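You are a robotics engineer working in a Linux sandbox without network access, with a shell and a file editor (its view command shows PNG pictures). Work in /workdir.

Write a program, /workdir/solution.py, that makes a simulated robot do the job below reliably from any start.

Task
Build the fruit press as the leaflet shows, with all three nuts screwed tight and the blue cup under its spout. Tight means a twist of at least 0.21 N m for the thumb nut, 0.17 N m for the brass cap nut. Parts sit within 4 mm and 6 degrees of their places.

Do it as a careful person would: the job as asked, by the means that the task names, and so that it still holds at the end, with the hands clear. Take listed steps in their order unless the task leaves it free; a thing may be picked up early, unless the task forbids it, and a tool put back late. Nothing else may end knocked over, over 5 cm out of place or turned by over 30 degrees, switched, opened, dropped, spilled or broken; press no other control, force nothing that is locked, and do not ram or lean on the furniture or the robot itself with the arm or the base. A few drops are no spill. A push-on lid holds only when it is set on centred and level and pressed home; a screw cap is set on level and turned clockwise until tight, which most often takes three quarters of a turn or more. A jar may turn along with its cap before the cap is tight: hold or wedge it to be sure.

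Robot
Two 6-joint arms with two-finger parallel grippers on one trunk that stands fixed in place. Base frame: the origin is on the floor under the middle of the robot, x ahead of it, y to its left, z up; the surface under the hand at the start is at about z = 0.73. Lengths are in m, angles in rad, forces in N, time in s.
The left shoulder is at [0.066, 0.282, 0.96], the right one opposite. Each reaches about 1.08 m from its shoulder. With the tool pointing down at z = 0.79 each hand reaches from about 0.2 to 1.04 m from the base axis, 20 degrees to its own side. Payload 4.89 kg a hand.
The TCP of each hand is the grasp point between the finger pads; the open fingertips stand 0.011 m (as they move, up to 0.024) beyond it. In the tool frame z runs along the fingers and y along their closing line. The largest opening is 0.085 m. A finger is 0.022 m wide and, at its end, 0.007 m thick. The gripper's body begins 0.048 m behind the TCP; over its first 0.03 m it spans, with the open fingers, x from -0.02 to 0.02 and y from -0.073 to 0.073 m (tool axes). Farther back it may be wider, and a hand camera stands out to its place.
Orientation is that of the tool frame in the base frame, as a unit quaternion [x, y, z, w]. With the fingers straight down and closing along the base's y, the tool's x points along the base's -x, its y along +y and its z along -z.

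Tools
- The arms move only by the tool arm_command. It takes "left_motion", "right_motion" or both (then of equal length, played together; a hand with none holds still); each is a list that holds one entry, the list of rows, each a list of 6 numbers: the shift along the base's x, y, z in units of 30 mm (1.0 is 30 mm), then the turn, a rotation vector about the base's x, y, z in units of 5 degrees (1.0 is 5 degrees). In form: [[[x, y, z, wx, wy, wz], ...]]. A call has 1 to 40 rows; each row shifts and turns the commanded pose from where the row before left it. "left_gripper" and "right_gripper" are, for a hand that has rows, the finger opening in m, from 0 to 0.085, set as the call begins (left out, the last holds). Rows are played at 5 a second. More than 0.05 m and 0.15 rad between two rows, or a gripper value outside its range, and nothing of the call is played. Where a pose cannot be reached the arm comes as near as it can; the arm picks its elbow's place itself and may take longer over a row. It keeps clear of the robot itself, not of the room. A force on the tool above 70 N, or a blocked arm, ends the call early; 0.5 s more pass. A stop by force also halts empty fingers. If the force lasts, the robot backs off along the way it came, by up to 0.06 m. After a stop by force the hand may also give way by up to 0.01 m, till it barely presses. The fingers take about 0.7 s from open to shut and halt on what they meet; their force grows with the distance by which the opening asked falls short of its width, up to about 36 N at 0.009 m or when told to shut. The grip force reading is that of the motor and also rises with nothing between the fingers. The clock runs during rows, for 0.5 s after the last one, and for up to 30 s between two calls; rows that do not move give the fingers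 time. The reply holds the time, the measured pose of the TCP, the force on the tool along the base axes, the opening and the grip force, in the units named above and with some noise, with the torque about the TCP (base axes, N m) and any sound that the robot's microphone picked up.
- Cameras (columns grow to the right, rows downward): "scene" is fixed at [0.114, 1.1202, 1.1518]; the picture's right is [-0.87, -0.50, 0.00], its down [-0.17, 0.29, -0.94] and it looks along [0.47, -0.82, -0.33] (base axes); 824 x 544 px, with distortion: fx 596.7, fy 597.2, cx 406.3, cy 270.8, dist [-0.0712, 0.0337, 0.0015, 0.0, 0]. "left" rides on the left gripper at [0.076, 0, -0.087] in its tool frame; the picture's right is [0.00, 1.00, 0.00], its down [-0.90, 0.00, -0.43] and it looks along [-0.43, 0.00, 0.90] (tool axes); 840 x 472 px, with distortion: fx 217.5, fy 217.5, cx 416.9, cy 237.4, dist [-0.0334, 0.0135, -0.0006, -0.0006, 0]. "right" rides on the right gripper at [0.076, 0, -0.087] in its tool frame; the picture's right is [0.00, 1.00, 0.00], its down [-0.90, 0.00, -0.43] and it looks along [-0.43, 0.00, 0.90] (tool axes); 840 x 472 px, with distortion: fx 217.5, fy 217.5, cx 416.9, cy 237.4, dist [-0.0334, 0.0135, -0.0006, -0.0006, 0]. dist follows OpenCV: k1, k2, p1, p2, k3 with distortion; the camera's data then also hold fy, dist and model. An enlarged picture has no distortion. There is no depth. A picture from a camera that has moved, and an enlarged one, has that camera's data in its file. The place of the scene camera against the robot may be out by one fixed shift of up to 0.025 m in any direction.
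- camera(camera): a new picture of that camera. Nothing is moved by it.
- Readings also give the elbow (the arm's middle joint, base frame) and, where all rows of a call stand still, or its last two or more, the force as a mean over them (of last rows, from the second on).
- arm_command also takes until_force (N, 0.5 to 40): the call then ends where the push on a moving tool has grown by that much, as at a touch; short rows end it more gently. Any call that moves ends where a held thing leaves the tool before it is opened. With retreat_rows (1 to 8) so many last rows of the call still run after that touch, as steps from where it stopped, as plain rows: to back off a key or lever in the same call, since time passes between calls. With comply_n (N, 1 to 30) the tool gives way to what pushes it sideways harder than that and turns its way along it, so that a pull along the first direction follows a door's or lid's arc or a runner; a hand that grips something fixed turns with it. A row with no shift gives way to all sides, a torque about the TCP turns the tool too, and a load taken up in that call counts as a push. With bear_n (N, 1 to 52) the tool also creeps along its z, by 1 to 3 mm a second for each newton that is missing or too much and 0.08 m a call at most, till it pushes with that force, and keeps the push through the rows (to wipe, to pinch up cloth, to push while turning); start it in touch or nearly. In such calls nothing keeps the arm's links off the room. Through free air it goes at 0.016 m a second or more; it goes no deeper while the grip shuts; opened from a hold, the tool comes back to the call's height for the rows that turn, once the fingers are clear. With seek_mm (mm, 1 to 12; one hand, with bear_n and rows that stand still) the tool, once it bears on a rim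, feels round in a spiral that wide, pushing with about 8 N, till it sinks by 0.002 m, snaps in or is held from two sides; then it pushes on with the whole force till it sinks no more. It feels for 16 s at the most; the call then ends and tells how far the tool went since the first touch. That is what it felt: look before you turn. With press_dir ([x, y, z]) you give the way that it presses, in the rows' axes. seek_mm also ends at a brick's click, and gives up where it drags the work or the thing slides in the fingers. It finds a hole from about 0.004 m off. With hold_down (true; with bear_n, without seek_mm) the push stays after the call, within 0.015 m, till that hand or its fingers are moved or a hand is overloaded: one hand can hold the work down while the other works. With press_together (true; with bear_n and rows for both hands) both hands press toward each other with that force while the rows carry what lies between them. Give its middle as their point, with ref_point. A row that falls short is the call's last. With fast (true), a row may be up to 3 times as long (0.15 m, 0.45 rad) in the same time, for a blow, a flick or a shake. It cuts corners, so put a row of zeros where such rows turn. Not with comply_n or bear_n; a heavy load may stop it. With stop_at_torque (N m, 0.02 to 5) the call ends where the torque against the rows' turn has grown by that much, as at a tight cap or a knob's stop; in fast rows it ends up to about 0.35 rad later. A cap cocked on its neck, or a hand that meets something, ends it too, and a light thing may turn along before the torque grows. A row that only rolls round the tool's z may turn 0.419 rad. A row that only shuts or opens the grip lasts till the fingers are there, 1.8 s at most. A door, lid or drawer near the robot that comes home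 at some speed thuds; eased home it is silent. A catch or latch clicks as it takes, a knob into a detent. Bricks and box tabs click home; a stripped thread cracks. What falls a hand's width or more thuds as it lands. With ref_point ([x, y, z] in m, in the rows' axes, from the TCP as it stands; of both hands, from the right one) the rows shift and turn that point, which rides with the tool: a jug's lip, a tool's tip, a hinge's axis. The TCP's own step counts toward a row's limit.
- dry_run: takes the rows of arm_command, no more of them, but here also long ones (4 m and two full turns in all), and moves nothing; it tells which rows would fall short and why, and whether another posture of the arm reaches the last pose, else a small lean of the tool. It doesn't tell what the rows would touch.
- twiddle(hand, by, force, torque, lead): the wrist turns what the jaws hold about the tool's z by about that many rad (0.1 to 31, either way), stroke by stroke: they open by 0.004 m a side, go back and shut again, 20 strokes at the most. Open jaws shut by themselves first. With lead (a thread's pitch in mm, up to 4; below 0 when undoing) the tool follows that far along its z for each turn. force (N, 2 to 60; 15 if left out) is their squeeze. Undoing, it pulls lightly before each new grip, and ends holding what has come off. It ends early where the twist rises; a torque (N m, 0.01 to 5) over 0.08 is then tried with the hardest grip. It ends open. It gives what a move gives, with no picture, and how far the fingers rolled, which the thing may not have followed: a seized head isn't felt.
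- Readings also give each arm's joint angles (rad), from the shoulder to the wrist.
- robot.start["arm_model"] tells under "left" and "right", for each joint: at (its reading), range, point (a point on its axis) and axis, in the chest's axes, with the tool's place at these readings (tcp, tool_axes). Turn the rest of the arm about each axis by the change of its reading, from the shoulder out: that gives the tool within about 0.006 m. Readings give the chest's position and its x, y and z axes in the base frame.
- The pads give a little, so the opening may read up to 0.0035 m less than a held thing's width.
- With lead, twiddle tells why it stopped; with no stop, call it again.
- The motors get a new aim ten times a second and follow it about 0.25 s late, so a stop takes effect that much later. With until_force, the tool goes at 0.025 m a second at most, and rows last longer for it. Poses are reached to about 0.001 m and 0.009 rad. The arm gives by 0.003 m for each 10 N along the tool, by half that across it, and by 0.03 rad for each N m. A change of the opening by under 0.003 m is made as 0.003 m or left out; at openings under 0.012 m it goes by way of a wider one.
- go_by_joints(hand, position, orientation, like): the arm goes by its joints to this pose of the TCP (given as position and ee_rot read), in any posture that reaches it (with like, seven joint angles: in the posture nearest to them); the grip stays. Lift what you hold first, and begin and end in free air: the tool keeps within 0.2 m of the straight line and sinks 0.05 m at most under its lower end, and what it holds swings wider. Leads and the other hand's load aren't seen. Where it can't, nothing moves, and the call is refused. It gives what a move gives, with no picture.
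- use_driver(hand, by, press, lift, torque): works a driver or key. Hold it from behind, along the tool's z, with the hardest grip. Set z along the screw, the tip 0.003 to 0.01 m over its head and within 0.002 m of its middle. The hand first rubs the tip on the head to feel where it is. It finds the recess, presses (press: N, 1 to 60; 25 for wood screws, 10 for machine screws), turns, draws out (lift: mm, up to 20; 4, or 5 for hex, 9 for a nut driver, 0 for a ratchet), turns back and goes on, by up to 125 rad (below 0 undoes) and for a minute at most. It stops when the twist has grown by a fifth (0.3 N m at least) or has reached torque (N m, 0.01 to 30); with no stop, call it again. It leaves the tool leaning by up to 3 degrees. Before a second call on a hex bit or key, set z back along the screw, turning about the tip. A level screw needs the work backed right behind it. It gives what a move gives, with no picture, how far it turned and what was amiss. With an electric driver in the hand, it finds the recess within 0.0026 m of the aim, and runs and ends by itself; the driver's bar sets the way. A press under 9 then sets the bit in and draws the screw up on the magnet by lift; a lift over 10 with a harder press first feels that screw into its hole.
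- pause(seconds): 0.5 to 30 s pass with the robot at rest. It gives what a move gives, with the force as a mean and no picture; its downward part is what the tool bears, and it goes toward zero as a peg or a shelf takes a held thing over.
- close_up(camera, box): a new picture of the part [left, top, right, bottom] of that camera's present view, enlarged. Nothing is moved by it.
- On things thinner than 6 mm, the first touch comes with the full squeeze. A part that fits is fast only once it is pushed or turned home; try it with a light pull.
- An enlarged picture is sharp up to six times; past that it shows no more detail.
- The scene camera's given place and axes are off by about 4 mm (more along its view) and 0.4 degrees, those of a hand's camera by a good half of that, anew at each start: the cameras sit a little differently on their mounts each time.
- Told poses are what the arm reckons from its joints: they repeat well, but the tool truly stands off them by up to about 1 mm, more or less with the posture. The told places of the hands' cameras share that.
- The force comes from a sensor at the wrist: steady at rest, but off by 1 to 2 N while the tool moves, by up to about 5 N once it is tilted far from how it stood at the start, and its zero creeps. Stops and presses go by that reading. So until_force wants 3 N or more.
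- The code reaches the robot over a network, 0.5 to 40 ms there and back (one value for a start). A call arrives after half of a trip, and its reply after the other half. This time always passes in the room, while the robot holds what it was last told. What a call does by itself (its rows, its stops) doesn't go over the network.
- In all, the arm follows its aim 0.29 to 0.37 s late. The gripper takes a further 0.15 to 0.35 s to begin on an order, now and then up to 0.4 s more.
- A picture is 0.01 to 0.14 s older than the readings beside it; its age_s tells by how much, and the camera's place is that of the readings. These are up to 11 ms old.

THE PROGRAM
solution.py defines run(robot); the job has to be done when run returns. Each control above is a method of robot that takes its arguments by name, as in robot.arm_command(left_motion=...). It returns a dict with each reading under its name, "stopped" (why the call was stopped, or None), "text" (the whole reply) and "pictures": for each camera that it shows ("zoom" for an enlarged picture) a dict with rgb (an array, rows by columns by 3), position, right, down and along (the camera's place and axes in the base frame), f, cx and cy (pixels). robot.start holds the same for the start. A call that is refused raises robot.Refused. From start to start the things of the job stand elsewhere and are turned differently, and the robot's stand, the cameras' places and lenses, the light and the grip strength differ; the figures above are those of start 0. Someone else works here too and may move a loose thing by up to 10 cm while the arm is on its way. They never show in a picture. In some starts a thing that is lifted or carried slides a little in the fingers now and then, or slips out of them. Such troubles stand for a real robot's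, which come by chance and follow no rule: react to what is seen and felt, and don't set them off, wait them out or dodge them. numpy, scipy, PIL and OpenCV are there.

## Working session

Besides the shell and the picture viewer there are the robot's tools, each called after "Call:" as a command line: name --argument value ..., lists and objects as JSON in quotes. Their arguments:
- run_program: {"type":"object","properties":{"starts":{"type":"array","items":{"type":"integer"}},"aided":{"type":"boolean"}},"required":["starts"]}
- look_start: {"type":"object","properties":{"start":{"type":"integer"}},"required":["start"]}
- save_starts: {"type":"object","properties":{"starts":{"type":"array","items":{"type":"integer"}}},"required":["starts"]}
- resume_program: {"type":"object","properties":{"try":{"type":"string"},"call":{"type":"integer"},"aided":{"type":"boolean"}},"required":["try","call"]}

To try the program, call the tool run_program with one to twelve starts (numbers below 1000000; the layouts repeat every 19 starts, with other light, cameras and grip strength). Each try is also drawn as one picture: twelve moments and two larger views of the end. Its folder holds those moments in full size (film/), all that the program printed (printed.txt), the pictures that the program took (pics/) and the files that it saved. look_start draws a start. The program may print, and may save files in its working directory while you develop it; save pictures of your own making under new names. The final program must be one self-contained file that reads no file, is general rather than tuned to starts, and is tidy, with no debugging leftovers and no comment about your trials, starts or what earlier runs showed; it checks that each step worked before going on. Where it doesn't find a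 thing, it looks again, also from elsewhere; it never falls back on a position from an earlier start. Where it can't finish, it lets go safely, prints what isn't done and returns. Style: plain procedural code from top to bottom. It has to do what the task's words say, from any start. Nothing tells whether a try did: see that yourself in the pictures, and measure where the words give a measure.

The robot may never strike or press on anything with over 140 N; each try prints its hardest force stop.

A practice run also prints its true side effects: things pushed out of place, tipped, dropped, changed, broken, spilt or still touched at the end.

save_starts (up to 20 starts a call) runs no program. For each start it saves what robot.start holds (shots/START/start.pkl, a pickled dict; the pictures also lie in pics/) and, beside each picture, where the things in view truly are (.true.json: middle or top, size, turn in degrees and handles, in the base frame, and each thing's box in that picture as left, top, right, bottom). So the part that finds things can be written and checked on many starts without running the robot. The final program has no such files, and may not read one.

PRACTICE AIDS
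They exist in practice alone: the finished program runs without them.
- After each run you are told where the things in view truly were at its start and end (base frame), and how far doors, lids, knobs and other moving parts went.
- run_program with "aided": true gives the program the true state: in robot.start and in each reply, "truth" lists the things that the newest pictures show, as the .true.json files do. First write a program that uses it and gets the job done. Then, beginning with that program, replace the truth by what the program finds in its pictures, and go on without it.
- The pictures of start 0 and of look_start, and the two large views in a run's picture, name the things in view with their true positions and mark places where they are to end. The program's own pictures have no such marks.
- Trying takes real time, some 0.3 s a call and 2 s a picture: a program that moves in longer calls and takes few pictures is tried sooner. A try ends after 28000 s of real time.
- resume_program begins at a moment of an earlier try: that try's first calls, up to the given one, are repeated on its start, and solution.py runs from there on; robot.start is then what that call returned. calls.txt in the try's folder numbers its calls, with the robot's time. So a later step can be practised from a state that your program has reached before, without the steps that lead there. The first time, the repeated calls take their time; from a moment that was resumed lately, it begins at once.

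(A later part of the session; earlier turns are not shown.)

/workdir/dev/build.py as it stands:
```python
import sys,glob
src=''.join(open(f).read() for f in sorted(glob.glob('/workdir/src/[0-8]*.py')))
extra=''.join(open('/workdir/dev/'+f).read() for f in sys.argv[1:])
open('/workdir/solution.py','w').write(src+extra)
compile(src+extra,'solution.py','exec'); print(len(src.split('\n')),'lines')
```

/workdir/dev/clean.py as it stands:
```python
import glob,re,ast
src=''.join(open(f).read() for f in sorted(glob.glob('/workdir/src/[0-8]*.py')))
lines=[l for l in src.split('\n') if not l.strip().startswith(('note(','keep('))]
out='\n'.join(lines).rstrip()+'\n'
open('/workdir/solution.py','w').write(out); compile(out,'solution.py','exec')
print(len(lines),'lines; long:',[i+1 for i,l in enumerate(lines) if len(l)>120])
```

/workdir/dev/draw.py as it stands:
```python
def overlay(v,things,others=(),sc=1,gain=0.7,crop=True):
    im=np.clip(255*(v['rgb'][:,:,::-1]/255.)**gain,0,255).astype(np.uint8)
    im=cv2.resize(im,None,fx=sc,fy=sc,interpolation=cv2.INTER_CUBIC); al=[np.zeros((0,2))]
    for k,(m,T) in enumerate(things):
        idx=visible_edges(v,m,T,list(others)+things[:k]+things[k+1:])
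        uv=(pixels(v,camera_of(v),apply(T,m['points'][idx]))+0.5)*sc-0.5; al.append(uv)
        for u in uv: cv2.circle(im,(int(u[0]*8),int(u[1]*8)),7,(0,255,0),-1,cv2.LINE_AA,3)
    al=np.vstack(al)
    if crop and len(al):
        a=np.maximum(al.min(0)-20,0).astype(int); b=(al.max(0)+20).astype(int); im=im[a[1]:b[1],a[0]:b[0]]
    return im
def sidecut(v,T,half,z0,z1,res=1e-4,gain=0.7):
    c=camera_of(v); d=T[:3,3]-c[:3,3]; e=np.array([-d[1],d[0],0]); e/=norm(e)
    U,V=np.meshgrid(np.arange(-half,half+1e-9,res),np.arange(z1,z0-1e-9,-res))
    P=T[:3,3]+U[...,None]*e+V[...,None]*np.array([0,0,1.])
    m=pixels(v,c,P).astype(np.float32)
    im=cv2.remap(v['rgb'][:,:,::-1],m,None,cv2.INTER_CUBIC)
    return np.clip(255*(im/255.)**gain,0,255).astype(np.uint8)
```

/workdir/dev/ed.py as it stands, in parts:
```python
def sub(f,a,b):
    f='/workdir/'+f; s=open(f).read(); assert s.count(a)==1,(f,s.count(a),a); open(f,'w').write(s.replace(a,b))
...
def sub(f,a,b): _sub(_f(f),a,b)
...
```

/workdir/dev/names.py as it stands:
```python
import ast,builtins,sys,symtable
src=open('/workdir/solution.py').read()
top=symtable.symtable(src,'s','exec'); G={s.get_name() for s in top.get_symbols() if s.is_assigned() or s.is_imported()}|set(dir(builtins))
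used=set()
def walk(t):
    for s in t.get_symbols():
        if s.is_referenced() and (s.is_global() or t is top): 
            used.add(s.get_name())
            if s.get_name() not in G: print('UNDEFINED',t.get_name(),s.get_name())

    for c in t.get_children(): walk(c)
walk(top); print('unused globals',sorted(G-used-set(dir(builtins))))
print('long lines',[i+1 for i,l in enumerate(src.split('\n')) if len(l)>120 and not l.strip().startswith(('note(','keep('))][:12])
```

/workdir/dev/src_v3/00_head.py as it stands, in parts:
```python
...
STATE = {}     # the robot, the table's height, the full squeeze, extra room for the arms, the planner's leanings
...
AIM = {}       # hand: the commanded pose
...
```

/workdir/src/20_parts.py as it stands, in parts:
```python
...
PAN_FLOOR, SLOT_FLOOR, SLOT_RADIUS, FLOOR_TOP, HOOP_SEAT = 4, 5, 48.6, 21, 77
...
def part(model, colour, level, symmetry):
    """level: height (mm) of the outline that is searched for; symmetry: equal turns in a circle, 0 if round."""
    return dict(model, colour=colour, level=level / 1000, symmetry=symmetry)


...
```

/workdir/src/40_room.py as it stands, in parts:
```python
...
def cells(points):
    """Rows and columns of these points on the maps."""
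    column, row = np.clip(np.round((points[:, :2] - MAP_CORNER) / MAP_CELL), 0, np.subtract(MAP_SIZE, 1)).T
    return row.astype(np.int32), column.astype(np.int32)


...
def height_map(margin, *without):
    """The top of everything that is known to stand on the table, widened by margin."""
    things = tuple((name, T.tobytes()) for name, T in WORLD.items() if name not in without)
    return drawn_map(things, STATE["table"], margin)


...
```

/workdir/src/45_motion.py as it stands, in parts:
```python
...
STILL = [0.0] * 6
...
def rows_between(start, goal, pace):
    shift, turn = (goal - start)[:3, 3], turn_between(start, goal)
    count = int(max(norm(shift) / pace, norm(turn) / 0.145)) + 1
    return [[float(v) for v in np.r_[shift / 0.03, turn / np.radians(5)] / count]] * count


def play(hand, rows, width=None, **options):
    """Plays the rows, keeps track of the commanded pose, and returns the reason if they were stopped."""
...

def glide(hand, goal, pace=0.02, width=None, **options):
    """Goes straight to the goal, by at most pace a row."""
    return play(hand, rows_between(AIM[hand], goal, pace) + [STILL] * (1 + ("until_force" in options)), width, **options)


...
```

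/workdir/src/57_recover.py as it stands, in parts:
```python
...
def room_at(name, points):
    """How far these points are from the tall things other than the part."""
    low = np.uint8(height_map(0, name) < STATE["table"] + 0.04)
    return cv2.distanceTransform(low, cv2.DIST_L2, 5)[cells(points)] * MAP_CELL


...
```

```bash
cd /workdir; cat src/57_recover* src/60_run*; cat dev/hooks.py dev/x_steps.py dev/x_rec.py
```

```text
# ---------------------------------------------------------------- making room and mending mishaps

def outside(spots, points):
    """How far each spot lies outside the outline of these points, seen from above."""
    outline = ConvexHull(points[:, :2]).equations
    return (spots @ outline[:, :2].T + outline[:, 2]).max(1)


def bare_level(view, spot, radius):
    """The height of the spot over the table if it is all table or all tray within radius, else None."""
    rgb, x, y, _ = top_view(view, spot, STATE["table"], radius, 0.002)
    wood = coloured(rgb, "wood")[np.hypot(x - spot[0], y - spot[1]) < radius].mean()
    return 0.0 if wood > 0.98 else TRAY_TOP if wood < 0.02 else None


def room_at(name, points):
    """How far these points are from the tall things other than the part."""
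    low = np.uint8(height_map(0, name) < STATE["table"] + 0.04)
    return cv2.distanceTransform(low, cv2.DIST_L2, 5)[cells(points)] * MAP_CELL


def free_spot(name, spacing, way_to):
    """What way_to gives for a frame at an open spot near the part, and the height of that spot over the table."""
    radius = max(0.03, np.ptp(model_of(name)["corners"], axis=0).max() / 2)
    spots = np.array(list(product(np.arange(0.3, 1.0, spacing), np.arange(-0.6, 0.95, spacing))))
    spots = spots[outside(spots, np.vstack([corners_of(other, T) for other, T in HOME.items()])) < 0.015]
    for other, T in WORLD.items():
        spots = spots[outside(spots, corners_of(other, T)) > radius + 0.008]
    costs = 0.2 * norm(spots - WORLD[name][:2, 3], axis=1) - np.minimum(room_at(name, spots), 0.15)
    middle = view = None
    for share, spot in product((1, 0.7), spots[np.argsort(costs)]):
        if middle is not None and norm(spot - middle) < 0.09 and bare_level(view, spot, share * radius) is None:
            continue
        way = way_to(frame(np.r_[spot, STATE["table"]]))
        if way:
            if middle is None or norm(spot - middle) > 0.09:
                middle, view = spot, look_over(hand_near(spot), spot, 0.19)
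            level = bare_level(view, spot, share * radius)
            note("  spot", spot, level)
            if level is not None:
                return way, level
    raise Setback(f"there is no free spot for the {kind_of(name)}")


def set_down(hand, T):
    """Sets the held part on the table or a tray, in the pose T."""
    carry(hand, shifted(T, dz=0.045))
    lower(hand, T, 0.02)
    let_go(hand)


def move_aside(name, spacing, way_to):
    """Takes the part, draws it out from under the press if it lies there, and sets it down at a free spot."""
    (hand, source, grip, goal), level = free_spot(name, spacing, way_to)
    note("== move", name, hand, "call", _N[0], np.degrees([tilt_of(source), tilt_of(goal), np.pi - tilt_of(source @ grip), np.pi - tilt_of(goal @ grip)]), goal[:3, 3])
    pick(hand, name, source, grip)
    rise(hand, 0.028, 0.008)
    points = apply(AIM[hand] @ HELD[hand][1], model_of(name)["points"])
    away = (AIM[hand] - WORLD["stand"])[:3, 3] * (1, 1, 0) / apart(AIM[hand], WORLD["stand"])
    if points[:, 2].max() < STATE["table"] + 0.06:
        depth = outside(points[:, :2], corners_of("stand", WORLD["stand"])).min()
        glide(hand, shifted(AIM[hand], *away * max(0, 0.01 - 1.4 * depth)), 0.006)
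    set_down(hand, shifted(goal, dz=level))


def way_by(holds, name, goals):
    """The first of the holds (hand, pose, grip) that brings the part to one of the goals, with that goal."""
    for hand, source, grip in holds:
        way = plan(hand, name, source, goals, 0.02, [grip])
        if way:
            return hand, way[1], grip, goals[way[3]]
    return None


def hand_over(name, goals, entry):
    """Has one hand set the part down where the other can take it on to one of the goals."""
    for giver, taker in (HANDS, HANDS[::-1]):
        if any(ranked(taker, name, goals, grip, entry + 0.025) for grip in grips_of(name)):
            if plan(giver, name, WORLD[name], equal_poses(name, WORLD[name]), 0.02):
                break
    else:
        raise Setback(f"neither hand can bring the {kind_of(name)} to its place")

    def way_to(spot):
        above = spot[:3, 3] + (0, 0, 0.18)
        return (all(arm_points(hand, pointing_down(hand, above)) is not None for hand in HANDS)
                and plan(taker, name, spot, goals, entry)
                and way_by([(giver, WORLD[name], grip) for grip in grips_of(name)], name, equal_poses(name, spot)))

    move_aside(name, 0.015, way_to)


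def holds_of(name, T):
    """Each (hand, pose, grip) by which a fallen part at T can be taken, the firmest first."""
    ends = [T, T @ at(z=88) @ DOWN] if kind_of(name) == "stave" else [T]
    return [(hand, pose, grip) for inset in (8, 5.5, 3.5, 2) for grip in cross_grips(name, inset) for pose in ends
            for hand in HANDS if ranked(hand, name, equal_poses(name, pose), grip, hover_height(name))]


def push_out(name):
    """Pushes a part that is hemmed in to a more open place, with the shut fingers."""
    points = apply(WORLD[name], model_of(name)["points"])
    foot = np.r_[points.mean(0)[:2], points[:, 2].min()]
    hand = hand_near(foot[:2])
    rgb, x, y, _ = top_view(look_over(hand, foot[:2], 0.16, 0.28), foot, foot[2], 0.16, MAP_CELL)
    other = (cv2.medianBlur(coloured(rgb, "wood").astype(np.float32), 5) > 0.5) != (foot[2] < STATE["table"] + 0.003)
    rims = np.c_[x[other], y[other]]
    heights, with_part = height_map(0.002, name).copy(), height_map(0.002)
    np.maximum.at(heights, cells(rims[outside(rims, points) > 0.006]), foot[2] + 0.008)
    shifts = [turn[:3, 0] * length for turn in turns(24) for length in (0.02, 0.035, 0.05, 0.07, 0.09)]
    leans = [twist((0, 0, 0, a, b, 0)) for a, b in sorted(product((0, 0.3, -0.3, 0.55, -0.55), repeat=2), key=norm)]
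    gains = [min(room_at(name, points + shift).mean(), 0.08) - 0.2 * norm(shift) for shift in shifts]
    for shift in (shifts[k] for k in np.argsort(gains)[::-1]):
        if max((heights[cells(points + s * shift)] > foot[2] + 0.004).mean() for s in np.linspace(0.2, 1, 9)) > 0.02:
            continue
        back = shift / norm(shift) * -0.002
        behind = next(foot + k * back for k in range(99) if outside((foot + k * back)[None, :2], points) > 0.016)
        for lean, turn in product(leans, turns(4)):
            T = frame(behind, np.arctan2(shift[1], shift[0])) @ lean @ turn @ frame((0, 0, fingertip(0))) @ DOWN
            T = shifted(T, dz=foot[2] + 0.002 - apply(T, hand_points(0))[:, 2].min())
            if (headroom(hand, T, 0, with_part) > 0
                    and all(headroom(hand, shifted(T, *s * shift), 0, heights) > 0 for s in (0, 0.4, 0.7, 1.1))):
                note("== push", name, hand, "call", _N[0], shift * 1000, np.degrees(np.pi - tilt_of(T)))
                travel(hand, shifted(T, dz=0.03), 0)
                if not feel_down(hand, 0.03):
                    glide(hand, shifted(T, *(shift - 3 * back)), 0.004, until_force=6)
                rise(hand, 0.03, 0.01)
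                return
    raise Setback(f"there is no room to take up the fallen {kind_of(name)}")


def set_upright(name):
    """Stands a fallen part up, with the hand slanted one way to take it and the other way to set it down.

    A squat part may be let go a little short of upright. Where one move won't do, the part is first laid on its side
    in a place from which it will."""
    holds, short = holds_of(name, WORLD[name]), 0 if kind_of(name) == "stave" else 18

    def poses(spot, tilt):
        return [spot @ turn @ rest for rest in resting(name, tilt) for turn in turns(12)]

    def way_to(spot):
        if all(arm_points(hand, pointing_down(hand, spot[:3, 3] + (0, 0, 0.1))) is None for hand, _, _ in holds):
            return None
        side, upright = FALLS[kind_of(name)][0], poses(spot, short)
        ways = (way_by(holds, name, [goal]) for goal in poses(spot, side + short * (tilt_of(WORLD[name]) > 2.4)))
        return way_by(holds, name, upright) or next(
            (way for way in ways if way and way_by(holds_of(name, way[3]), name, upright)), None)

    if holds:
        move_aside(name, 0.05, way_to)
    else:
        push_out(name)
    lose(name)
    tidy_up()


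def clear_cup_place():
    """Drags the stand back by its ring if a tray reaches into the place where the cup has to stand."""
    for _ in range(3):
        place = WORLD["stand"] @ at(y=-CUP_OUT)
        view = look_over("left", place[:2, 3], 0.07, 0.27)
        rgb, x, y, _ = top_view(view, place[:2, 3], STATE["table"] + TRAY_TOP, 0.05, 0.001)
        tray = cv2.medianBlur(coloured(rgb, "grey").astype(np.float32), 5) > 0.6
        across, back, _ = apply(inv(place), np.c_[x[tray], y[tray], x[tray]]).T
        inside = (np.hypot(across, back) < 0.0275) & (back < 0)
        keep("room", [view], [(model_of("cup"), place)])
        depth = (back[inside] + np.sqrt(0.0275 ** 2 - across[inside] ** 2)).max(initial=0)
        if depth < 0.001:
            return
        note("  tray reaches in by", depth * 1000)
        way = plan("left", "stand", WORLD["stand"], [WORLD["stand"]], 0.1)
        if not way:
            break
        pick("left", "stand", *way[1:3])
        glide("left", shifted(AIM["left"], *place[:2, 1] * (depth + 0.009)), 0.003)
        let_go("left")
        measure("left", "stand", WORLD["stand"], viewpoints("left", "stand", AIM["left"])[::-1])
        WORLD["stand"] = frame(np.r_[WORLD["stand"][:2, 3], STATE["table"]], yaw_of(WORLD["stand"]))
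    raise Setback("the cup's place could not be cleared")


def put_back(hand):
    """Sets the held part down where it last stood."""
    name = HELD[hand][0]
    homes = equal_poses(name, HOME[name])
    options = ranked(hand, name, homes, inv(HELD[hand][1]), 0.05)
    if not options:
        raise Setback(f"the {kind_of(name)} cannot be put back")
    set_down(hand, homes[options[0][1]])


def put_down_here(hand):
    if feel_down(hand, 0.19, 6) or feel_down(hand, 0.19, 6):
        let_go(hand)


def tidy_up():
    """Empties the hands and finds what has gone missing."""
    for hand in list(HELD):
        put_back(hand)
    for name, spot in list(LOST.items()):
        recover(name, spot)
        note("  found again", name, WORLD[name][:3, 3] * 1000, np.degrees(tilt_of(WORLD[name])))
        del LOST[name]


# ---------------------------------------------------------------- the leaflet's steps

def leaflet_steps():
    """(kind, what it sits on, its place there, its equal turns, the height in mm over which it is guided)"""
    slots = (90, 54, 126, 18, 162, 198, 342, 234, 306, 270)
    return [("cup", "stand", at(y=-CUP_OUT, degrees=90), 2, 0),
            ("pan", "stand", at(z=PLATE_TOP), 1, 10.5),
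            ("floor", "pan", at(z=PAN_FLOOR), 1, 9),
            *[("stave", "floor", at(degrees=a - 90) @ at(y=SLOT_RADIUS, z=SLOT_FLOOR), 2, 17) for a in slots],
            ("hoop", "stand", at(z=PLATE_TOP + PAN_FLOOR + HOOP_SEAT), 10, 17),
            ("plunger", "stand", at(z=PLATE_TOP + PAN_FLOOR + FLOOR_TOP), 24, 76),
            ("crossbar", "stand", at(z=POST_TOP), 2, 32),
            *[("thumb nut", "crossbar", at(x=x, z=20.3), 24, 12) for x in (-POST_X, POST_X)],
            ("handwheel", "crossbar", at(z=72.5), 4, 28),
            ("cap nut", "crossbar", at(z=88), 24, 11)]


def choose(names, goals, entry):
    """The easiest way to bring one of these parts to a goal: (hand, part, pose, grip, the goal's index) or None."""
    ways = []
    for hand in HANDS:
        for name in names:
            way = plan(hand, name, WORLD[name], goals, entry)
            if way:
                ways.append((way[0] - SIDE[hand] * STATE["leftward"], hand, name, *way[1:]))
                break
    return min(ways, key=lambda way: way[0])[1:] if ways else None


def prepare(kind, goals, entry):
    """Chooses the part to take next, as choose does, after standing it up or handing it over if it needs that."""
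    for _ in range(6):
        names = sorted((name for name in WORLD if kind_of(name) == kind and name not in BUILT), key=lambda name: (
            not raised(WORLD[name]), fallen(name), norm(WORLD[name][:3, 3] - BASE["left"])))
        choice = not fallen(names[0]) and choose([name for name in names if not fallen(name)], goals, entry)
        if choice:
            return choice
        tilted = [name for name in names if kind in ACROSS and tilt_of(WORLD[name]) > 0.15]
        if tilted:
            set_upright(tilted[0])
        else:
            hand_over(names[0], goals, entry)
    raise Setback(f"the {kind} is still out of reach")


def install(kind, support, place, count, entry):
    """Brings one part of this kind to its place."""
    entry /= 1000
    places = [place @ turn for turn in turns(count)]
    goals = [WORLD[support] @ place for place in places]
    hand, name, source, grip, k = prepare(kind, goals, entry)
    note("==", name, hand, "call", _N[0], "rolls", posture(hand, source @ grip)[1], posture(hand, goals[k] @ grip)[1])
    pick(hand, name, source, grip)
    rise(hand, 0.03, 0.008)
    set_on(hand, support, places[k], entry)
    if kind in THREADS:
        screw(hand, WORLD[support] @ places[k])
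    else:
        let_go(hand)
        settle(hand, name, WORLD[support] @ places[k])
    WORLD[name] = WORLD[name] @ inv(turns(count)[k])
    BUILT[name] = support


def check_cup():
    """Looks whether the cup still stands under the spout, and else brings it back in from the front."""
    goals = [WORLD["stand"] @ at(y=-CUP_OUT, degrees=a) for a in (90, 270)]
    view = look_over("left", goals[0][:2, 3], 0.03, 0.2)
    T, quality = refit([view], model_of("cup"), goals[0], ROUGH, scenery("cup"))
    note("  cup", _mm(goals[0], T), quality)
    keep("cup", [view], [(model_of("cup"), T)], scenery("cup"))
    if quality > FOUND and apart(T, goals[0]) < 0.003:
        return
    BUILT.pop("cup", None)
    lose("cup")
    tidy_up()
    hand, _, T, grip, k = prepare("cup", goals, 0)
    pick(hand, "cup", T, grip)
    rise(hand, 0.007, 0.005)
    goal = shifted(goals[k] @ inv(HELD[hand][1]), dz=0.01)
    if apart(T, goals[k]) > 0.04:
        travel(hand, shifted(goal, *WORLD["stand"][:2, 1] * -0.045))
    glide(hand, goal, 0.005, until_force=5)
    lower(hand, goals[k], 0)
    let_go(hand)
    settle(hand, "cup", goals[k])


def persist(action, *arguments):
    """Tries an action until it works, in the later tries with other wrist rolls and the other hand first."""
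    for roll, leftward in ((0, 2), (0, 2), (1.3, 2), (0, -20), (-1.3, 20), (0, 2), (1.3, -20), (0, 2)):
        STATE.update(roll=roll, leftward=leftward)
        try:
            tidy_up()
            action(*arguments)
            return True
        except Exception as setback:
            print(f"Setback: {setback}.")
            note("SETBACK", setback if isinstance(setback, Setback) else "BUG " + _tb.format_exc(), "call", _N[0])
    return False


def withdraw(hand):
    """Lets go of what is still held, where something bears it, and takes the hand away."""
    for action in (put_back, put_down_here, park):
        try:
            if hand in HELD or action is park:
                action(hand)
        except Exception as setback:
            print(f"Setback: {setback}.")


def run(robot):
    begin(robot)
    jobs = [("finding the parts", survey), ("clearing the cup's place", clear_cup_place),
            *[(f"fitting the {step[0]}", install, *step) for step in leaflet_steps()], ("checking the cup", check_cup)]
    while jobs and persist(*jobs[0][1:]):
        jobs.pop(0)
    for hand in HANDS:
        withdraw(hand)
    print("Not done: " + ", ".join(job[0] for job in jobs) if jobs else "The press is built.")


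# ================= dev hooks
import pickle as _pk, time as _time, os as _os, json as _json, traceback as _tb
_LOG = open('log.txt', 'w', buffering=1)
_N = [0]
_T0 = _time.time()
def note(*a):
    if a and isinstance(a[0], str) and a[0] == '  identified':
        m, f, r, v = a[-1]; a = a[:-1]; _pk.dump(dict(name=a[1], middle=m, foot=f, rough=r, views=[strip(x) for x in v], WORLD=dict(WORLD), MOUNT=dict(MOUNT), BALANCE=dict(BALANCE), table=STATE['table']), open('close%04d.pkl' % _N[0], 'wb'))
    t = ' '.join(str(np.round(x, 2) if isinstance(x, (float, np.floating, np.ndarray)) else x) for x in a)
    _LOG.write(' ' + t.strip() if t.startswith('      resid') else '\n' + t); _LOG.flush()
def _mm(A, B):
    return '[%.1f %.1f %.1f | %.1f %.1f %.1f]' % tuple(np.r_[(B - A)[:3, 3] * 1000, np.degrees(turn_between(A, B))])
_call = call
def call(control, **a):
    r = _call(control, **a); _N[0] += 1
    if control not in ('close_up', 'camera'):
        h = a.get('hand') or ('left' if 'left_motion' in a else 'right')
        o = {k: (round(v, 4) if isinstance(v, float) else v) for k, v in a.items() if 'motion' not in k}
        note('    #%d %.0fs %s %s n=%d' % (_N[0], r['time'], control[:3], h[0], len(a.get(h + '_motion', [[]])[0])), o or '', r[h + '_position'], 'F', r[h + '_wrist_force'], 'w', str(r[h + '_width']), str(r[h + '_gripper_force']), (r['stopped'] or '').replace('the force on the tool changed by as much as was asked', 'TOUCH').split('; the commanded')[0][:260],
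             *[l for l in r['text'].split('\n') if 'sound' in l or 'hear' in l or (control == 'twiddle' and not l.startswith(('left_', 'right_', 'chest', 'time', 'left j', 'right j')))])
    return r
exec(open('/workdir/dev/draw.py').read())
def keep(tag, views, things, others=()):
    _os.makedirs('ov', exist_ok=True)
    for k, v in enumerate(views):
        cv2.imwrite('ov/%04d_%s_%d.jpg' % (_N[0], tag.replace(' ', ''), k), overlay(v, list(things), others, crop=False), [1, 85])
def strip(v):
    return dict(v, blurred={}, fields={})

_RECORDS = ('READINGS', 'AIM', 'BASE', 'LENS', 'BALANCE', 'CAMERA', 'MOUNT', 'WORLD', 'HELD', 'HOME', 'LOST', 'BUILT')
def _save(k):
    d = {n: globals()[n] for n in _RECORDS if n != 'READINGS'}; d['LENS'] = {h: strip(v) for h, v in LENS.items()}
    d['STATE'] = {a: b for a, b in STATE.items() if a != 'robot'}; d['N'] = _N[0]
    _pk.dump(d, open('state%s.pkl' % (k if isinstance(k, str) else '%02d' % k), 'wb'))
    if not isinstance(k, str): note('STEP', k, 'after call', _N[0], 'real', round(_time.time() - _T0))
_note = note
def note(*a):
    _note(*a)
    if a and isinstance(a[0], str) and a[0] == 'SETBACK': _save('S%d' % _N[0])
def run(robot):
    cfg = _json.load(open('/workdir/dev/cfg.json')); first = 0
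    try:
        if 'arm_model' in robot.start and robot.start['time'] < 0.1:
            begin(robot); assert persist(survey)
            for n, T in WORLD.items():
                if 'holder' not in n and n[:5] != 'stave': note(n, np.round(T[:3, 3], 4).tolist(), np.degrees(yaw_of(T)))
            note('table', STATE['table'] * 1000, *[_mm(np.eye(4), MOUNT[h]) for h in HANDS])
            _save('C'); assert persist(clear_cup_place)
        else:
            first = cfg['first']; d = _pk.load(open('/workdir/runs/%s/state%s.pkl' % (cfg['from'], cfg.get('state', '%02d' % first)), 'rb'))
            for n in _RECORDS[1:-1]: globals()[n].update(d.get(n, {}))
            BUILT.update(d['BUILT'] if isinstance(d['BUILT'], dict) else {n: {'pan': 'stand', 'cup': 'stand', 'floor': 'pan', 'crossbar': 'stand'}.get(n, 'floor' if kind_of(n) in ('stave', 'hoop', 'plunger') else 'crossbar') for n in d['BUILT']}); STATE.update(dict(wary=0.0, leftward=2), **d['STATE'], robot=robot); READINGS.update(robot.start); _N[0] = d['N']
            for h in HANDS:
                LENS[h].setdefault('fields', {})
                if norm((AIM[h] - tool(h))[:3, 3]) > 0.0015: AIM[h] = tool(h)
        exec(cfg.get('pre', ''), globals()); k = first - 1
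        for k, step in list(enumerate(leaflet_steps()))[first:cfg['last'] + 1]:
            _save(k)
            if not persist(install, *step):
                note('GIVEUP', k, step[0]); print('GIVEUP', k)
                for hand in HANDS: withdraw(hand)
                return
        _save(k + 1)
        if cfg['last'] >= 19:
            note('DONE', persist(check_cup))
            for hand in HANDS: withdraw(hand)
        if cfg.get('post'): exec(open('/workdir/dev/' + cfg['post']).read(), globals())
    except Exception:
        note('FAIL', _tb.format_exc())

def drop(name, rng):
    for hand in sorted(HANDS, key=lambda h: norm(WORLD[name][:2, 3] - BASE[h][:2])):
        way = plan(hand, name, WORLD[name], [WORLD[name]], 0.02)
        if way: break
    pick(hand, name, *way[1:3]); rise(hand, 0.03, 0.008)
    for _ in range(50):
        xy = WORLD['stand'][:2, 3] + (AIM[hand][:2, 3] - WORLD['stand'][:2, 3]) * rng.uniform(0.3, 1) + rng.normal(size=2) * 0.02
        goal = twist(np.r_[0, 0, 0, rng.normal(size=2) * (0.1 if kind_of(name) in ('pan', 'floor', 'hoop', 'handwheel', 'crossbar') else 0.35), 0]) @ AIM[hand]; goal[:3, 3] = np.r_[xy, AIM[hand][2, 3]]
        room = headroom(hand, goal, OPEN, height_map(0.02), HELD[hand])
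        goal = shifted(goal, dz=rng.uniform(0.02, 0.07) - room)
        if np.isfinite(room) and headroom(hand, goal, OPEN, height_map(0.02), HELD[hand]) > 0.01 and route(hand, AIM[hand], goal, 0.03, HELD[hand]): break
    travel(hand, goal)
    name, hold = HELD.pop(hand); LOST[name] = (tool(hand) @ hold)[:2, 3]
    set_fingers(hand, widths_of(name)[0] + 0.008); rise(hand, 0.04)
def home(name):
    for _ in range(4):
        if fallen(name): set_upright(name); continue
        if apart(WORLD[name], HOME[name]) < 0.01 and tilt_of(WORLD[name]) < 0.05: return
        goals = equal_poses(name, HOME[name]); c = choose([name], goals, 0.02)
        if c:
            hand, _, source, grip, k = c; note('== home', name, hand, 'call', _N[0]); pick(hand, name, source, grip); rise(hand, 0.03, 0.008); set_down(hand, goals[k]); HOME[name] = goals[k]; return
        if kind_of(name) in ACROSS and tilt_of(WORLD[name]) > 0.15: set_upright(name)
        else: raise Setback('no grip')
    raise Setback('still not home')
def persist3(action, *arguments):
    for roll, leftward in ((0, 2), (0, 2), (1.3, -20)):
        STATE.update(roll=roll, leftward=leftward)
        try:
            tidy_up(); action(*arguments); return True
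        except (Setback, STATE["robot"].Refused) as setback:
            note("SETBACK", setback, "call", _N[0]); _save('S%d' % _N[0])
            if 'nowhere' in str(setback): return False
    return False
_RECORDS = ('READINGS', 'AIM', 'BASE', 'LENS', 'BALANCE', 'CAMERA', 'MOUNT', 'WORLD', 'HELD', 'HOME', 'LOST', 'BUILT')
def _save(k):
    d = {n: globals()[n] for n in _RECORDS if n != 'READINGS'}; d['LENS'] = {h: strip(v) for h, v in LENS.items()}
    d['STATE'] = {a: b for a, b in STATE.items() if a != 'robot'}; d['N'] = _N[0]
    _pk.dump(d, open('state%s.pkl' % k, 'wb'))
def run(robot):
    cfg = _json.load(open('/workdir/dev/cfg.json'))
    try:
        if cfg.get('from'):
            d = _pk.load(open('/workdir/runs/%s/state%s.pkl' % (cfg['from'], cfg['state']), 'rb'))
            for n in _RECORDS[1:]: globals()[n].update(d.get(n, {}))
            STATE.update(d['STATE'], robot=robot); READINGS.update(robot.start); _N[0] = d['N']
            note('RESULT', cfg['name'], persist3(home, cfg['name'])); return
        begin(robot); assert persist(survey)
        rng = np.random.default_rng(int(abs(WORLD['stand'][0, 3]) * 1e6))
        for k, name in enumerate(cfg['always'] + list(rng.permutation(cfg['names']))[:cfg['count']]):
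            name = str(name)
            if name not in WORLD: continue
            try:
                drop(name, rng); note('DROPPED', name, LOST[name], 'call', _N[0], 'real', round(_time.time() - _T0)); _save('D%d' % _N[0])
                note('RESULT', name, persist3(home, name))
            except Exception:
                note('FAIL', _tb.format_exc())
            for h in list(HELD): put_down_here(h)
            LOST.clear()
    except Exception:
        note('FAIL', _tb.format_exc())
```

```bash
cd /workdir/dev; cat t_sim.py; cat t_fall.py; cat lg.sh; cat eng.py
```

```text
"""kinematic rehearsal: true poses, no pictures. usage: t_sim.py first_step seeds layouts..."""
from t_plan import *
import time
class Rb:
    class Refused(Exception): pass
LOG=[]; CUR={}
def note(*a):
    if a[0] in('SETBACK',): LOG.append('!%s!'%a[1])
    if a[0]=='==': LOG.append(a[2][0] if a[1][:5]=='stave' else ' %s:%s '%(a[1][:3],a[2][0]))
    if a[0]=='  spot': LOG.append('(relay)')
import eng, t_plan
G=eng.__dict__
def put(h,T):
    READINGS[h+'_position']=T[:3,3].copy(); READINGS[h+'_ee_rot']=Rotation.from_matrix(T[:3,:3]).as_quat(); READINGS[h+'_wrist_force']=[0,0,0]
def call(control,**a):
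    h='left' if 'left_motion' in a else 'right'; T=tool(h); CUR['rows']=CUR.get('rows',0)+len(a[h+'_motion'][0])
    for r in np.array(a[h+'_motion'][0])*np.repeat([0.03,np.radians(5)],3):
        T=frame(T[:3,3])@twist(r)@frame(-T[:3,3])@T
        if arm_points(h,T) is None and 'x' not in LOG[-1:]: LOG.append('x')
    put(h,T)
    if h+'_gripper' in a:
        w=a[h+'_gripper']; READINGS[h+'_width']=max(w,widths_of(CUR['name'])[1]) if 'name' in CUR else w
    return {'stopped':None}
def measure(hand,name,T,stops):
    CUR['name']=name
    for stop in stops:
        if norm(stop-AIM[hand])>0.01: travel(hand,stop,widths_of(name)[0])
    WORLD[name]=T; return T
def lower(hand,T,entry):
    glide(hand,T@inv(HELD[hand][1])); return 0
def bare_level(view,spot,radius):
    x,y,_=apply(inv(rack_of()),np.r_[spot,0]); d=max(abs(x)-0.16,abs(y-0.09)-0.175)
    if y<-0.125+radius: LOG.append('OFFTABLE')
    return TRAY_TOP if d<-radius else 0.0 if d>radius else None
G.update(refit=lambda v,m,T,*a:(T,0.5),note=note,call=call,measure=measure,lower=lower,measure_hold=lambda h:None,sight_support=lambda *a:None,twiddle=lambda *a:'torque asked',look=lambda *a:None,bare_level=bare_level,print=lambda *a,**k:None)
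import os
if os.environ.get('V'):
    _route=G['route']
    def route(hand,start,goal,width,load=None,**k):
        r=_route(hand,start,goal,width,load,**k)
        if r is None and sys._getframe(1).f_code.co_name=='travel':
            h=height_map(0.018); line=poses_between(hand,start,goal)
            sys.stdout.write('NOROUTE %s %s -> %s by %s\n'%(hand,start[:3,3].round(3),goal[:3,3].round(3),sys._getframe(2).f_code.co_name))
            for T in line:
                zs=[z for z in np.arange(0.74,1.4,0.01) if arm_points(hand,shifted(T,dz=z-T[2,3])) is not None]
                ok=[z for z in zs if headroom(hand,shifted(T,dz=z-T[2,3]),width,h,load)>0.015]
                sys.stdout.write('%.2f/%.2f '%(min(ok,default=0),max(zs,default=0)))
            sys.stdout.write('\n')
        return r
    G['route']=route
    _ho=G['hand_over']
    def hand_over(name,*a):
        sys.stdout.write('HO %s %s\n'%(name,[(n,(apply(inv(rack_of()),WORLD[n][:3,3])[:2]*1000).round()) for n in SMALL[1:] if n not in BUILT])); return _ho(name,*a)
    G['hand_over']=hand_over
first=int(sys.argv[1])
for i in map(int,sys.argv[3:]):
  for seed in range(int(sys.argv[2])):
    t0=time.time()
    if not layout(i): break
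    STATE.update(robot=Rb,roll=0,leftward=2,wary=0.0); LOG.clear(); CUR.clear(); HELD.clear(); LOST.clear()
    rng=np.random.default_rng(seed*100+i); R=rack_of()
    for n in SMALL[2:]: del WORLD[n]
    for n in SMALL[2:]:
        while True:
            T=R@at(rng.uniform(-150,170),rng.uniform(-10,185))
            if height_map(0.024)[cells(T[None,:3,3])][0]<0.731 and np.abs(apply(inv(WORLD['handwheel']),T[:3,3])[:2]).max()>0.08: WORLD[n]=HOME[n]=T; break
    for h in HANDS:
        AIM[h]=pointing_down(h,BASE[h]+(0.34,0.24*SIDE[h],0.18)); put(h,AIM[h]); READINGS[h+'_width']=0.085
    for k,step in enumerate(leaflet_steps()):
        if k<first:
            n=[n for n in WORLD if kind_of(n)==step[0] and n not in BUILT][0]; WORLD[n]=WORLD[step[1]]@step[2]; BUILT[n]=step[1]
        elif not persist(install,*step): LOG.append('GIVEUP'); break
    else:
        LOG.append(' cup %s'%persist(check_cup))
        for h in HANDS: withdraw(h)
    sys.stdout.write('%d.%d %s rows %d %.0fs\n'%(i,seed,''.join(x for j,x in enumerate(LOG) if len(x)<3 or x not in LOG[j-1:j] or x[0]!='!'),CUR.get('rows',0),time.time()-t0)); sys.stdout.flush()
"""kinematic rehearsal of set_upright from realistic states. usage: t_fall.py kind seed0 count"""
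import sys; args=sys.argv[1:]; sys.argv=['',0,0]
from t_sim import *
import t_sim
kind=args[0]; RUNS=sorted(glob.glob('/workdir/runs/037_*'))
STEP={'stave':12,'thumb nut':17,'cap nut':19,'plunger':14,'cup':0,'crossbar':15}[kind]
TRUE={}
def recover(name,near):
    T=TRUE['T']; t=np.degrees(tilt_of(T))
    if kind!='stave':
        yaw=np.arctan2(T[0,2],-T[1,2]); c=corners_of(name,T); foot=frame(np.r_[c.mean(0)[:2],c[:,2].min()],yaw)
        T=foot if t<25 else foot@resting(name,FALLS[kind][0])[0] if abs(t-FALLS[kind][0])<20 else T
    WORLD[name]=T
_lose=G['lose']
def lose(name):
    TRUE['T']=shifted(WORLD[name],*TRUE.pop('shift',(0,0,0))); _lose(name)
def note(*a):
    if a[0]=='== move': LOG.append(' %s%s'%(a[2][0],a[5].round().astype(int)))
    if a[0]=='== push': LOG.append(' push%s/%.0f'%(a[5][:2].round(),a[6])); TRUE['shift']=a[5]/1000
    if a[0]=='SETBACK': LOG.append('!%s!'%a[1])
def level_at(p):
    x,y,_=apply(inv(RK),np.r_[p,0]); return max(abs(x)-0.16,abs(y-0.09)-0.175)
def top_view(view,middle,z,radius,cell):
    st=np.arange(-int(radius/cell),int(radius/cell)+1)*cell; x,y=np.meshgrid(middle[0]+st,middle[1]+st)
    P=apply(inv(RK),np.stack([x,y,x*0],-1)); tray=np.maximum(np.abs(P[...,0])-0.16,np.abs(P[...,1]-0.09)-0.175)<0
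    return np.where(tray[...,None],(200.,200,200),(180.,130,70)).astype(np.float32),x,y,None
def bare_level(view,spot,radius):
    d=level_at(spot); return TRAY_TOP if d<-radius else 0.0 if d>radius else None
def grasp(hand,name,goal):
    CUR['grip']=inv(WORLD[name])@goal; _grasp(hand,name,goal)
_grasp=G['grasp']; _call=t_sim.call
def call(control,**a):
    r=_call(control,**a); h='left' if 'left_motion' in a else 'right'
    if h+'_gripper' in a: READINGS[h+'_width']=max(a[h+'_gripper'],widths_of(CUR['name'],CUR['grip'])[1]) if 'grip' in CUR else a[h+'_gripper']
    return r
G.update(recover=recover,lose=lose,note=note,top_view=top_view,bare_level=bare_level,grasp=grasp,call=call)
for seed in range(int(args[1]),int(args[1])+int(args[2])):
    rng=np.random.default_rng(seed); t0=time.time()
    while True:
        run=RUNS[rng.integers(len(RUNS))]
        if os.path.exists(run+'/state%02d.pkl'%STEP): break
    restore(run.split('/')[-1],STEP); STATE.update(robot=Rb,roll=0,leftward=2); LOG.clear(); CUR.clear()
    for h in HANDS:
        AIM[h]=pointing_down(h,BASE[h]+(0.34,0.24*SIDE[h],0.18)); put(h,AIM[h]); READINGS[h+'_width']=0.085
    RK=WORLD['holder 0']@at(112,35)
    if apply(inv(RK),HOME['crossbar'][:3,3])[1]<0: RK=RK@at(degrees=180)
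    name=[n for n in WORLD if kind_of(n)==kind and n not in BUILT][0]; del WORLD[name]
    for _ in range(999):
        home=HOME['stave %d'%rng.integers(10)] if kind=='stave' else HOME[name]
        p=home[:2,3]+(WORLD['stand'][:2,3]-home[:2,3])*rng.uniform(0,0.7)+rng.normal(size=2)*0.04
        d=level_at(p); R=rests_of(name)[1:]; T=frame(np.r_[p,STATE['table']+TRAY_TOP*(d<0)],rng.uniform(0,6.3))@R[rng.integers(len(R))]
        P=apply(T,model_of(name)['points']); ds=[level_at(q[:2]) for q in P[::5]]
        under=outside(P[:,:2],corners_of('stand',WORLD['stand']))<0
        if (max(ds)<-0.004 or min(ds)>0) and under.mean()<0.55*(kind=='stave')+1e-9 and (height_map(0.001)[cells(P[~under])]<STATE['table']+0.001).all() and apply(inv(RK),T[:3,3])[1]>-0.1: break
    WORLD[name]=T; ok=False
    try:
        for _ in range(5):
            set_upright(name)
            if not fallen(name): ok=True; break
    except Setback as e: LOG.append('!%s!'%e)
    sys.stdout.write('%s %d %s t%.0f h%.0f %s u%.1f room%.0f: %s %.0fs\n'%('OK ' if ok else 'BAD',seed,run[-2:],np.degrees(tilt_of(T)),np.ptp(P[:,2])*1000,'tray' if d<0 else 'table',under.mean(),1000*room_at(name,P).mean(),''.join(LOG),time.time()-t0)); sys.stdout.flush()
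#!/bin/bash
# lg.sh RUNGLOB [from-regex [lines [filter]]]
d=$(ls -d /workdir/runs/$1* | tail -1)
sed -e 's/stopped in row \([0-9]*\) ([a-z]* hand): /@\1 /' -e "s/{'\(left\|right\)_gripper': \([0-9.]*\)}/g\2/" -e "s/{'until_force': \([0-9]*\)}/u\1/" -e 's/^ *//' -e 's/, /,/g' -e 's/ arm / /' $d/log.txt | grep -E "${4:-.}" | grep -E -m1 -A${3:-40} "${2:-.}" | cut -c1-${W:-170}
import sys; sys.path.insert(0,'/workdir/dev')
from tools import *
for f in sorted(glob.glob('/workdir/src/[0-8]*.py')): exec(compile(open(f).read(),f,'exec'))
STATE.update(table=0.73,roll=0.0,leftward=2,wary=0.0)
BALANCE.update(left=np.ones(3,"f"),right=np.ones(3,"f"))
MOUNT.update({'left':np.eye(4),'right':np.eye(4)})
def note(*a): print(*a)
def mkview(p,hand=None):
    v=dict(p); T=np.eye(4); T[:3,:3]=Rotation.from_matrix(np.c_[p['right'],p['down'],p['along']]).as_matrix(); T[:3,3]=p['position']
    v['told']=T; v['blurred']={}; v['fields']={}; v['fingers']=[]
    if hand: v['hand']=hand
    return v
exec(open('/workdir/dev/draw.py').read())
def restore(run,k):
    d=pickle.load(open(glob.glob('/workdir/runs/%03d_*'%run)[0]+'/state%02d.pkl'%k,'rb'))
    for n in ('AIM','BASE','LENS','BALANCE','CAMERA','MOUNT','WORLD','HELD','HOME','LOST'): globals()[n].clear(); globals()[n].update(d.get(n,{}))
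    BUILT.clear(); BUILT.update(d['BUILT'] if isinstance(d['BUILT'],dict) else {n:'' for n in d['BUILT']}); STATE.update(d['STATE']); return d
def pview(run,n,hand='left',width=85):
    v=mkview(load(glob.glob('/workdir/runs/%03d_*'%run)[0]+'/pics/%03d_zoom.png'%n),hand)
    v['fingers']=[(hand_shape(width),v['told']@inv(CAMERA[hand]))]; return v
def _mm(A, B):
    return '[%.1f %.1f %.1f | %.1f %.1f %.1f]' % tuple(np.r_[(B - A)[:3, 3] * 1000, np.degrees(turn_between(A, B))])
def rdir(run): return glob.glob('/workdir/runs/%s*'%run)[0]
def restore(run,k):
    d=pickle.load(open(rdir(run)+'/state%s.pkl'%(k if isinstance(k,str) else '%02d'%k),'rb'))
    for n in ('AIM','BASE','LENS','BALANCE','CAMERA','MOUNT','WORLD','HELD','HOME','LOST'): globals()[n].clear(); globals()[n].update(d.get(n,{}))
    BUILT.clear(); BUILT.update(d['BUILT'] if isinstance(d['BUILT'],dict) else {n:'' for n in d['BUILT']}); STATE.update(d['STATE']); return d
def pview(run,n,hand='left',width=85):
    v=mkview(load(rdir(run)+'/pics/%03d_zoom.png'%n),hand)
    v['fingers']=[(hand_shape(width),v['told']@inv(CAMERA[hand]))]; return v
def mm(A,B): return _mm(A,B)
def keep(*a): pass
_N=[0]
import traceback as _tb
def cview(run,n,hand='left',width=85):
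    calls=[int(l.split()[0]) for l in open(rdir(run)+'/calls.txt') if 'close_up' in l]
    files=sorted(glob.glob(rdir(run)+'/pics/*_zoom.png'),key=lambda f:int(f.split('/')[-1].split('_')[0]))
    calls=calls[-len(files):] if run[:3] not in ('036',) and len(calls)>len(files) and 'ALL' not in globals() else calls
    return pview(run,int(files[calls.index(n)].split('/')[-1].split('_')[0]),hand,width)
```

```bash
cd /workdir/dev; (time python t_sim.py 0 1 1 2 5 6 9 2>&1 | tail -30) > /tmp/a.txt 2>&1 & (time python t_fall.py "cap nut" 0 20 2>&1 | tail -25) > /tmp/b.txt 2>&1; wait; cat /tmp/a.txt /tmp/b.txt | cut -c1-220
```

```text
1.0  cup:l  pan:l  flo:l llllllllll hoo:l  plu:l  cro:l  thu:l  thu:r (relay) han:l (relay) cap:l  cup True rows 2000 15s
2.0  cup:l  pan:l  flo:l llllllllll hoo:l  plu:l  cro:l  thu:l (relay) thu:l (relay)(relay)OFFTABLE(relay)OFFTABLEOFFTABLEOFFTABLE(relay) han:l  cap:l  cup True rows 2062 12s
5.0  cup:l  pan:l  flo:l llllllllll hoo:l  plu:l  cro:l  thu:l  thu:l (relay) han:l  cap:l  cup True rows 1895 10s
6.0  cup:l  pan:l  flo:l llllllllll hoo:l  plu:l  cro:l  thu:l  thu:r (relay) han:l (relay) cap:l  cup True rows 2011 13s
9.0  cup:l  pan:l  flo:l llllllllll hoo:l  plu:l  cro:l  thu:l  thu:l (relay)(relay)(relay) han:l  cap:l  cup True rows 1864 10s

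real	1m1.619s
user	1m1.298s
sys	0m0.084s
BAD 0 56 t131 h29 table u0.0 room17: !there is no room to take up the fallen cap nut! 4s
OK  1 44 t90 h24 table u0.0 room31:  r[90 90 25 25] r[90 18 55 17] 4s
BAD 2 56 t90 h24 tray u0.0 room358:  push[ 10. -17.]/0!there is no room to take up the fallen cap nut! 3s
OK  3 51 t90 h24 tray u0.0 room303:  r[90 18 55 17] 1s
OK  4 49 t180 h20 tray u0.0 room110:  r[180 108  55  17] r[90 18 55 17] 8s
OK  5 49 t90 h24 tray u0.0 room175:  r[90 18 55 17] 1s
BAD 6 44 t90 h24 table u0.0 room17:  push[20.  0.]/24 push[20.  0.]/36 push[20.  0.]/36 push[20.  0.]/45!there is no room to take up the fallen cap nut! 16s
OK  7 47 t180 h20 tray u0.0 room241:  r[180 108  55  17] l[90 18 55 17] 9s
OK  8 49 t131 h29 tray u0.0 room105:  r[131  90  41   0] l[90 18 55 17] 6s
OK  9 44 t180 h20 table u0.0 room86:  r[180 108  55  17] r[90 18 55 17] 9s
OK  10 51 t180 h20 tray u0.0 room270:  r[180 108  55  17] r[90 18 55 17] 9s
OK  11 38 t90 h24 tray u0.0 room223:  r[90 18 55 17] 1s
OK  12 47 t90 h24 tray u0.0 room238:  r[90 90 30  0] l[90 18 55 17] 4s
OK  13 56 t90 h24 table u0.0 room35:  l[90 18 55 17] 1s
OK  14 38 t180 h20 tray u0.0 room158:  r[180 108  55  17] l[90 18 55 17] 9s
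OK  15 49 t180 h20 tray u0.0 room53:  r[180 108  55  17] l[90 18 55 17] 9s
OK  16 45 t131 h29 tray u0.0 room114:  r[131  90  16  25] r[90 18 55 17] 5s
OK  17 49 t180 h20 tray u0.0 room255:  r[180 108  55  17] r[90 18 55 17] 8s
OK  18 56 t131 h29 tray u0.0 room166:  r[131  90  41   0] r[90 18 55 17] 5s
OK  19 47 t131 h29 table u0.0 room42:  r[131  90  30  25] l[90 18 55 17] 5s

real	1m59.052s
user	1m58.262s
sys	0m0.052s
```

```bash
cd /workdir; python dev/clean.py; python dev/names.py; echo '{"first":0,"last":19,"from":""}' > dev/cfg.json; awk 'length>120{print FILENAME": "FNR": "$0}' src/*.py | grep -v 'note(' | cut -c1-200; cat dev/ed.py
```

```text
1788 lines; long: [191, 789]
unused globals ['run']
long lines [191, 789]
src/20_parts.py: 32:     lug = [(x, y, z) for x in (-12, 12) for y, z in ((60.6, PAN_FLOOR), (66, PAN_FLOOR), (66, 12.3), (63, 12.3), (60.6, 8))]
src/45_motion.py: 69:     return play(hand, rows_between(AIM[hand], goal, pace) + [STILL] * (1 + ("until_force" in options)), width, **options)
def sub(f,a,b):
    f='/workdir/'+f; s=open(f).read(); assert s.count(a)==1,(f,s.count(a),a); open(f,'w').write(s.replace(a,b))
def cut(f,start,end,new):
    f='/workdir/'+f; s=open(f).read(); i=s.index(start); j=s.index(end,i+1) if end else len(s); open(f,'w').write(s[:i]+new+s[j:])
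import glob as _g
_sub,_cut=sub,cut
def _f(f): return f if '/' in f else 'src/'+_g.glob('/workdir/src/'+f+'*')[0].split('/')[-1]
def sub(f,a,b): _sub(_f(f),a,b)
def cut(f,s,e,n): _cut(_f(f),s,e,n)
```

```bash
cd /workdir/dev; cat > /tmp/e.py <<'EOF'
from ed import *
sub('20_parts','''    lug = [(x, y, z) for x in (-12, 12) for y, z in ((60.6, PAN_FLOOR), (66, PAN_FLOOR), (66, 12.3), (63, 12.3), (60.6, 8))]
''','''    section = ((60.6, PAN_FLOOR), (66, PAN_FLOOR), (66, 12.3), (63, 12.3), (60.6, 8))
    lug = [(x, y, z) for x in (-12, 12) for y, z in section]
''')
sub('45_motion','''    return play(hand, rows_between(AIM[hand], goal, pace) + [STILL] * (1 + ("until_force" in options)), width, **options)
''','''    return play(hand, rows_between(AIM[hand], goal, pace) + [STILL] * (1 + ("until_force" in options)), **options)
''')
sub('45_motion','def glide(hand, goal, pace=0.02, width=None, **options):','def glide(hand, goal, pace=0.02, **options):')
sub('57_recover','''def room_at(name, points):
    """How far these points are from the tall things other than the part."""
    low = np.uint8(height_map(0, name) < STATE["table"] + 0.04)
''','''def room_at(name, points, height=0.04):
    """How far these points are from the things other than the part that stand higher than this."""
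    low = np.uint8(height_map(0, name) < STATE["table"] + height)
''')
sub('57_recover','''for length in (0.02, 0.035, 0.05, 0.07, 0.09)]''','''for length in (0.02, 0.035, 0.05, 0.07, 0.1, 0.14)]''')
sub('57_recover','''    gains = [min(room_at(name, points + shift).mean(), 0.08) - 0.2 * norm(shift) for shift in shifts]
    for shift in (shifts[k] for k in np.argsort(gains)[::-1]):
        if max((heights[cells(points + s * shift)] > foot[2] + 0.004).mean() for s in np.linspace(0.2, 1, 9)) > 0.02:
''','''    ends = np.vstack([points + shift for shift in shifts])
    room = np.minimum(room_at(name, ends), 0.08) + 2 * np.minimum(room_at(name, ends, 0.01), 0.04)
    gains = room.reshape(len(shifts), -1).mean(1) - 0.15 * norm(shifts, axis=1)
    for shift in (shifts[k] for k in np.argsort(gains)[::-1]):
        if max((heights[cells(points + s * shift)] > foot[2] + 0.004).mean() for s in np.linspace(0.2, 1, 13)) > 0.02:
''')
EOF
PYTHONPATH=. python /tmp/e.py; grep -n "glide(.*width" ../src/*.py; (python t_fall.py "cap nut" 0 7 2>&1 | grep -v "^OK") > /tmp/a.txt & (python t_fall.py stave 0 30 2>&1 | grep -E "BAD|push") > /tmp/b.txt; wait; cat /tmp/a.txt /tmp/b.txt | cut -c1-250
```

```text
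BAD 0 56 t131 h29 table u0.0 room17: !there is no room to take up the fallen cap nut! 4s
BAD 6 44 t90 h24 table u0.0 room17:  push[20.  0.]/24 push[20.  0.]/36 push[20.  0.]/36 push[20.  0.]/45!there is no room to take up the fallen cap nut! 16s
OK  2 56 t90 h9 table u0.0 room21:  push[-135.   36.]/24 l[90  0 35 55] 3s
BAD 5 49 t90 h24 tray u0.0 room88:  push[ -0. -35.]/17 push[ -0. -20.]/0 push[ 0. 20.]/0 push[ -0. -20.]/0 push[ 0. 20.]/0 11s
OK  14 38 t90 h9 table u0.0 room25:  push[140.   0.]/24 l[90 90 25 25] l[90  0 45 45] 4s
BAD 19 47 t90 h24 tray u0.0 room132: !there is no room to take up the fallen stave! 1s
OK  24 43 t90 h24 tray u0.0 room119:  push[ -0. -20.]/0 l[90  0 45 45] 4s
OK  25 45 t90 h24 table u0.0 room29:  push[ 17. -10.]/32 l[90  0 45 45] 4s
BAD 27 36 t90 h24 tray u0.0 room251: !there is no room to take up the fallen stave! 3s
BAD 28 47 t90 h9 table u0.3 room14: !there is no room to take up the fallen stave! 1s
```

```bash
cd /workdir; cat dev/cfg.json; python dev/build.py hooks.py x_steps.py; rm -rf dev/src_v4; cp -r src dev/src_v4
```

```text
{"first":0,"last":19,"from":""}
1815 lines
```

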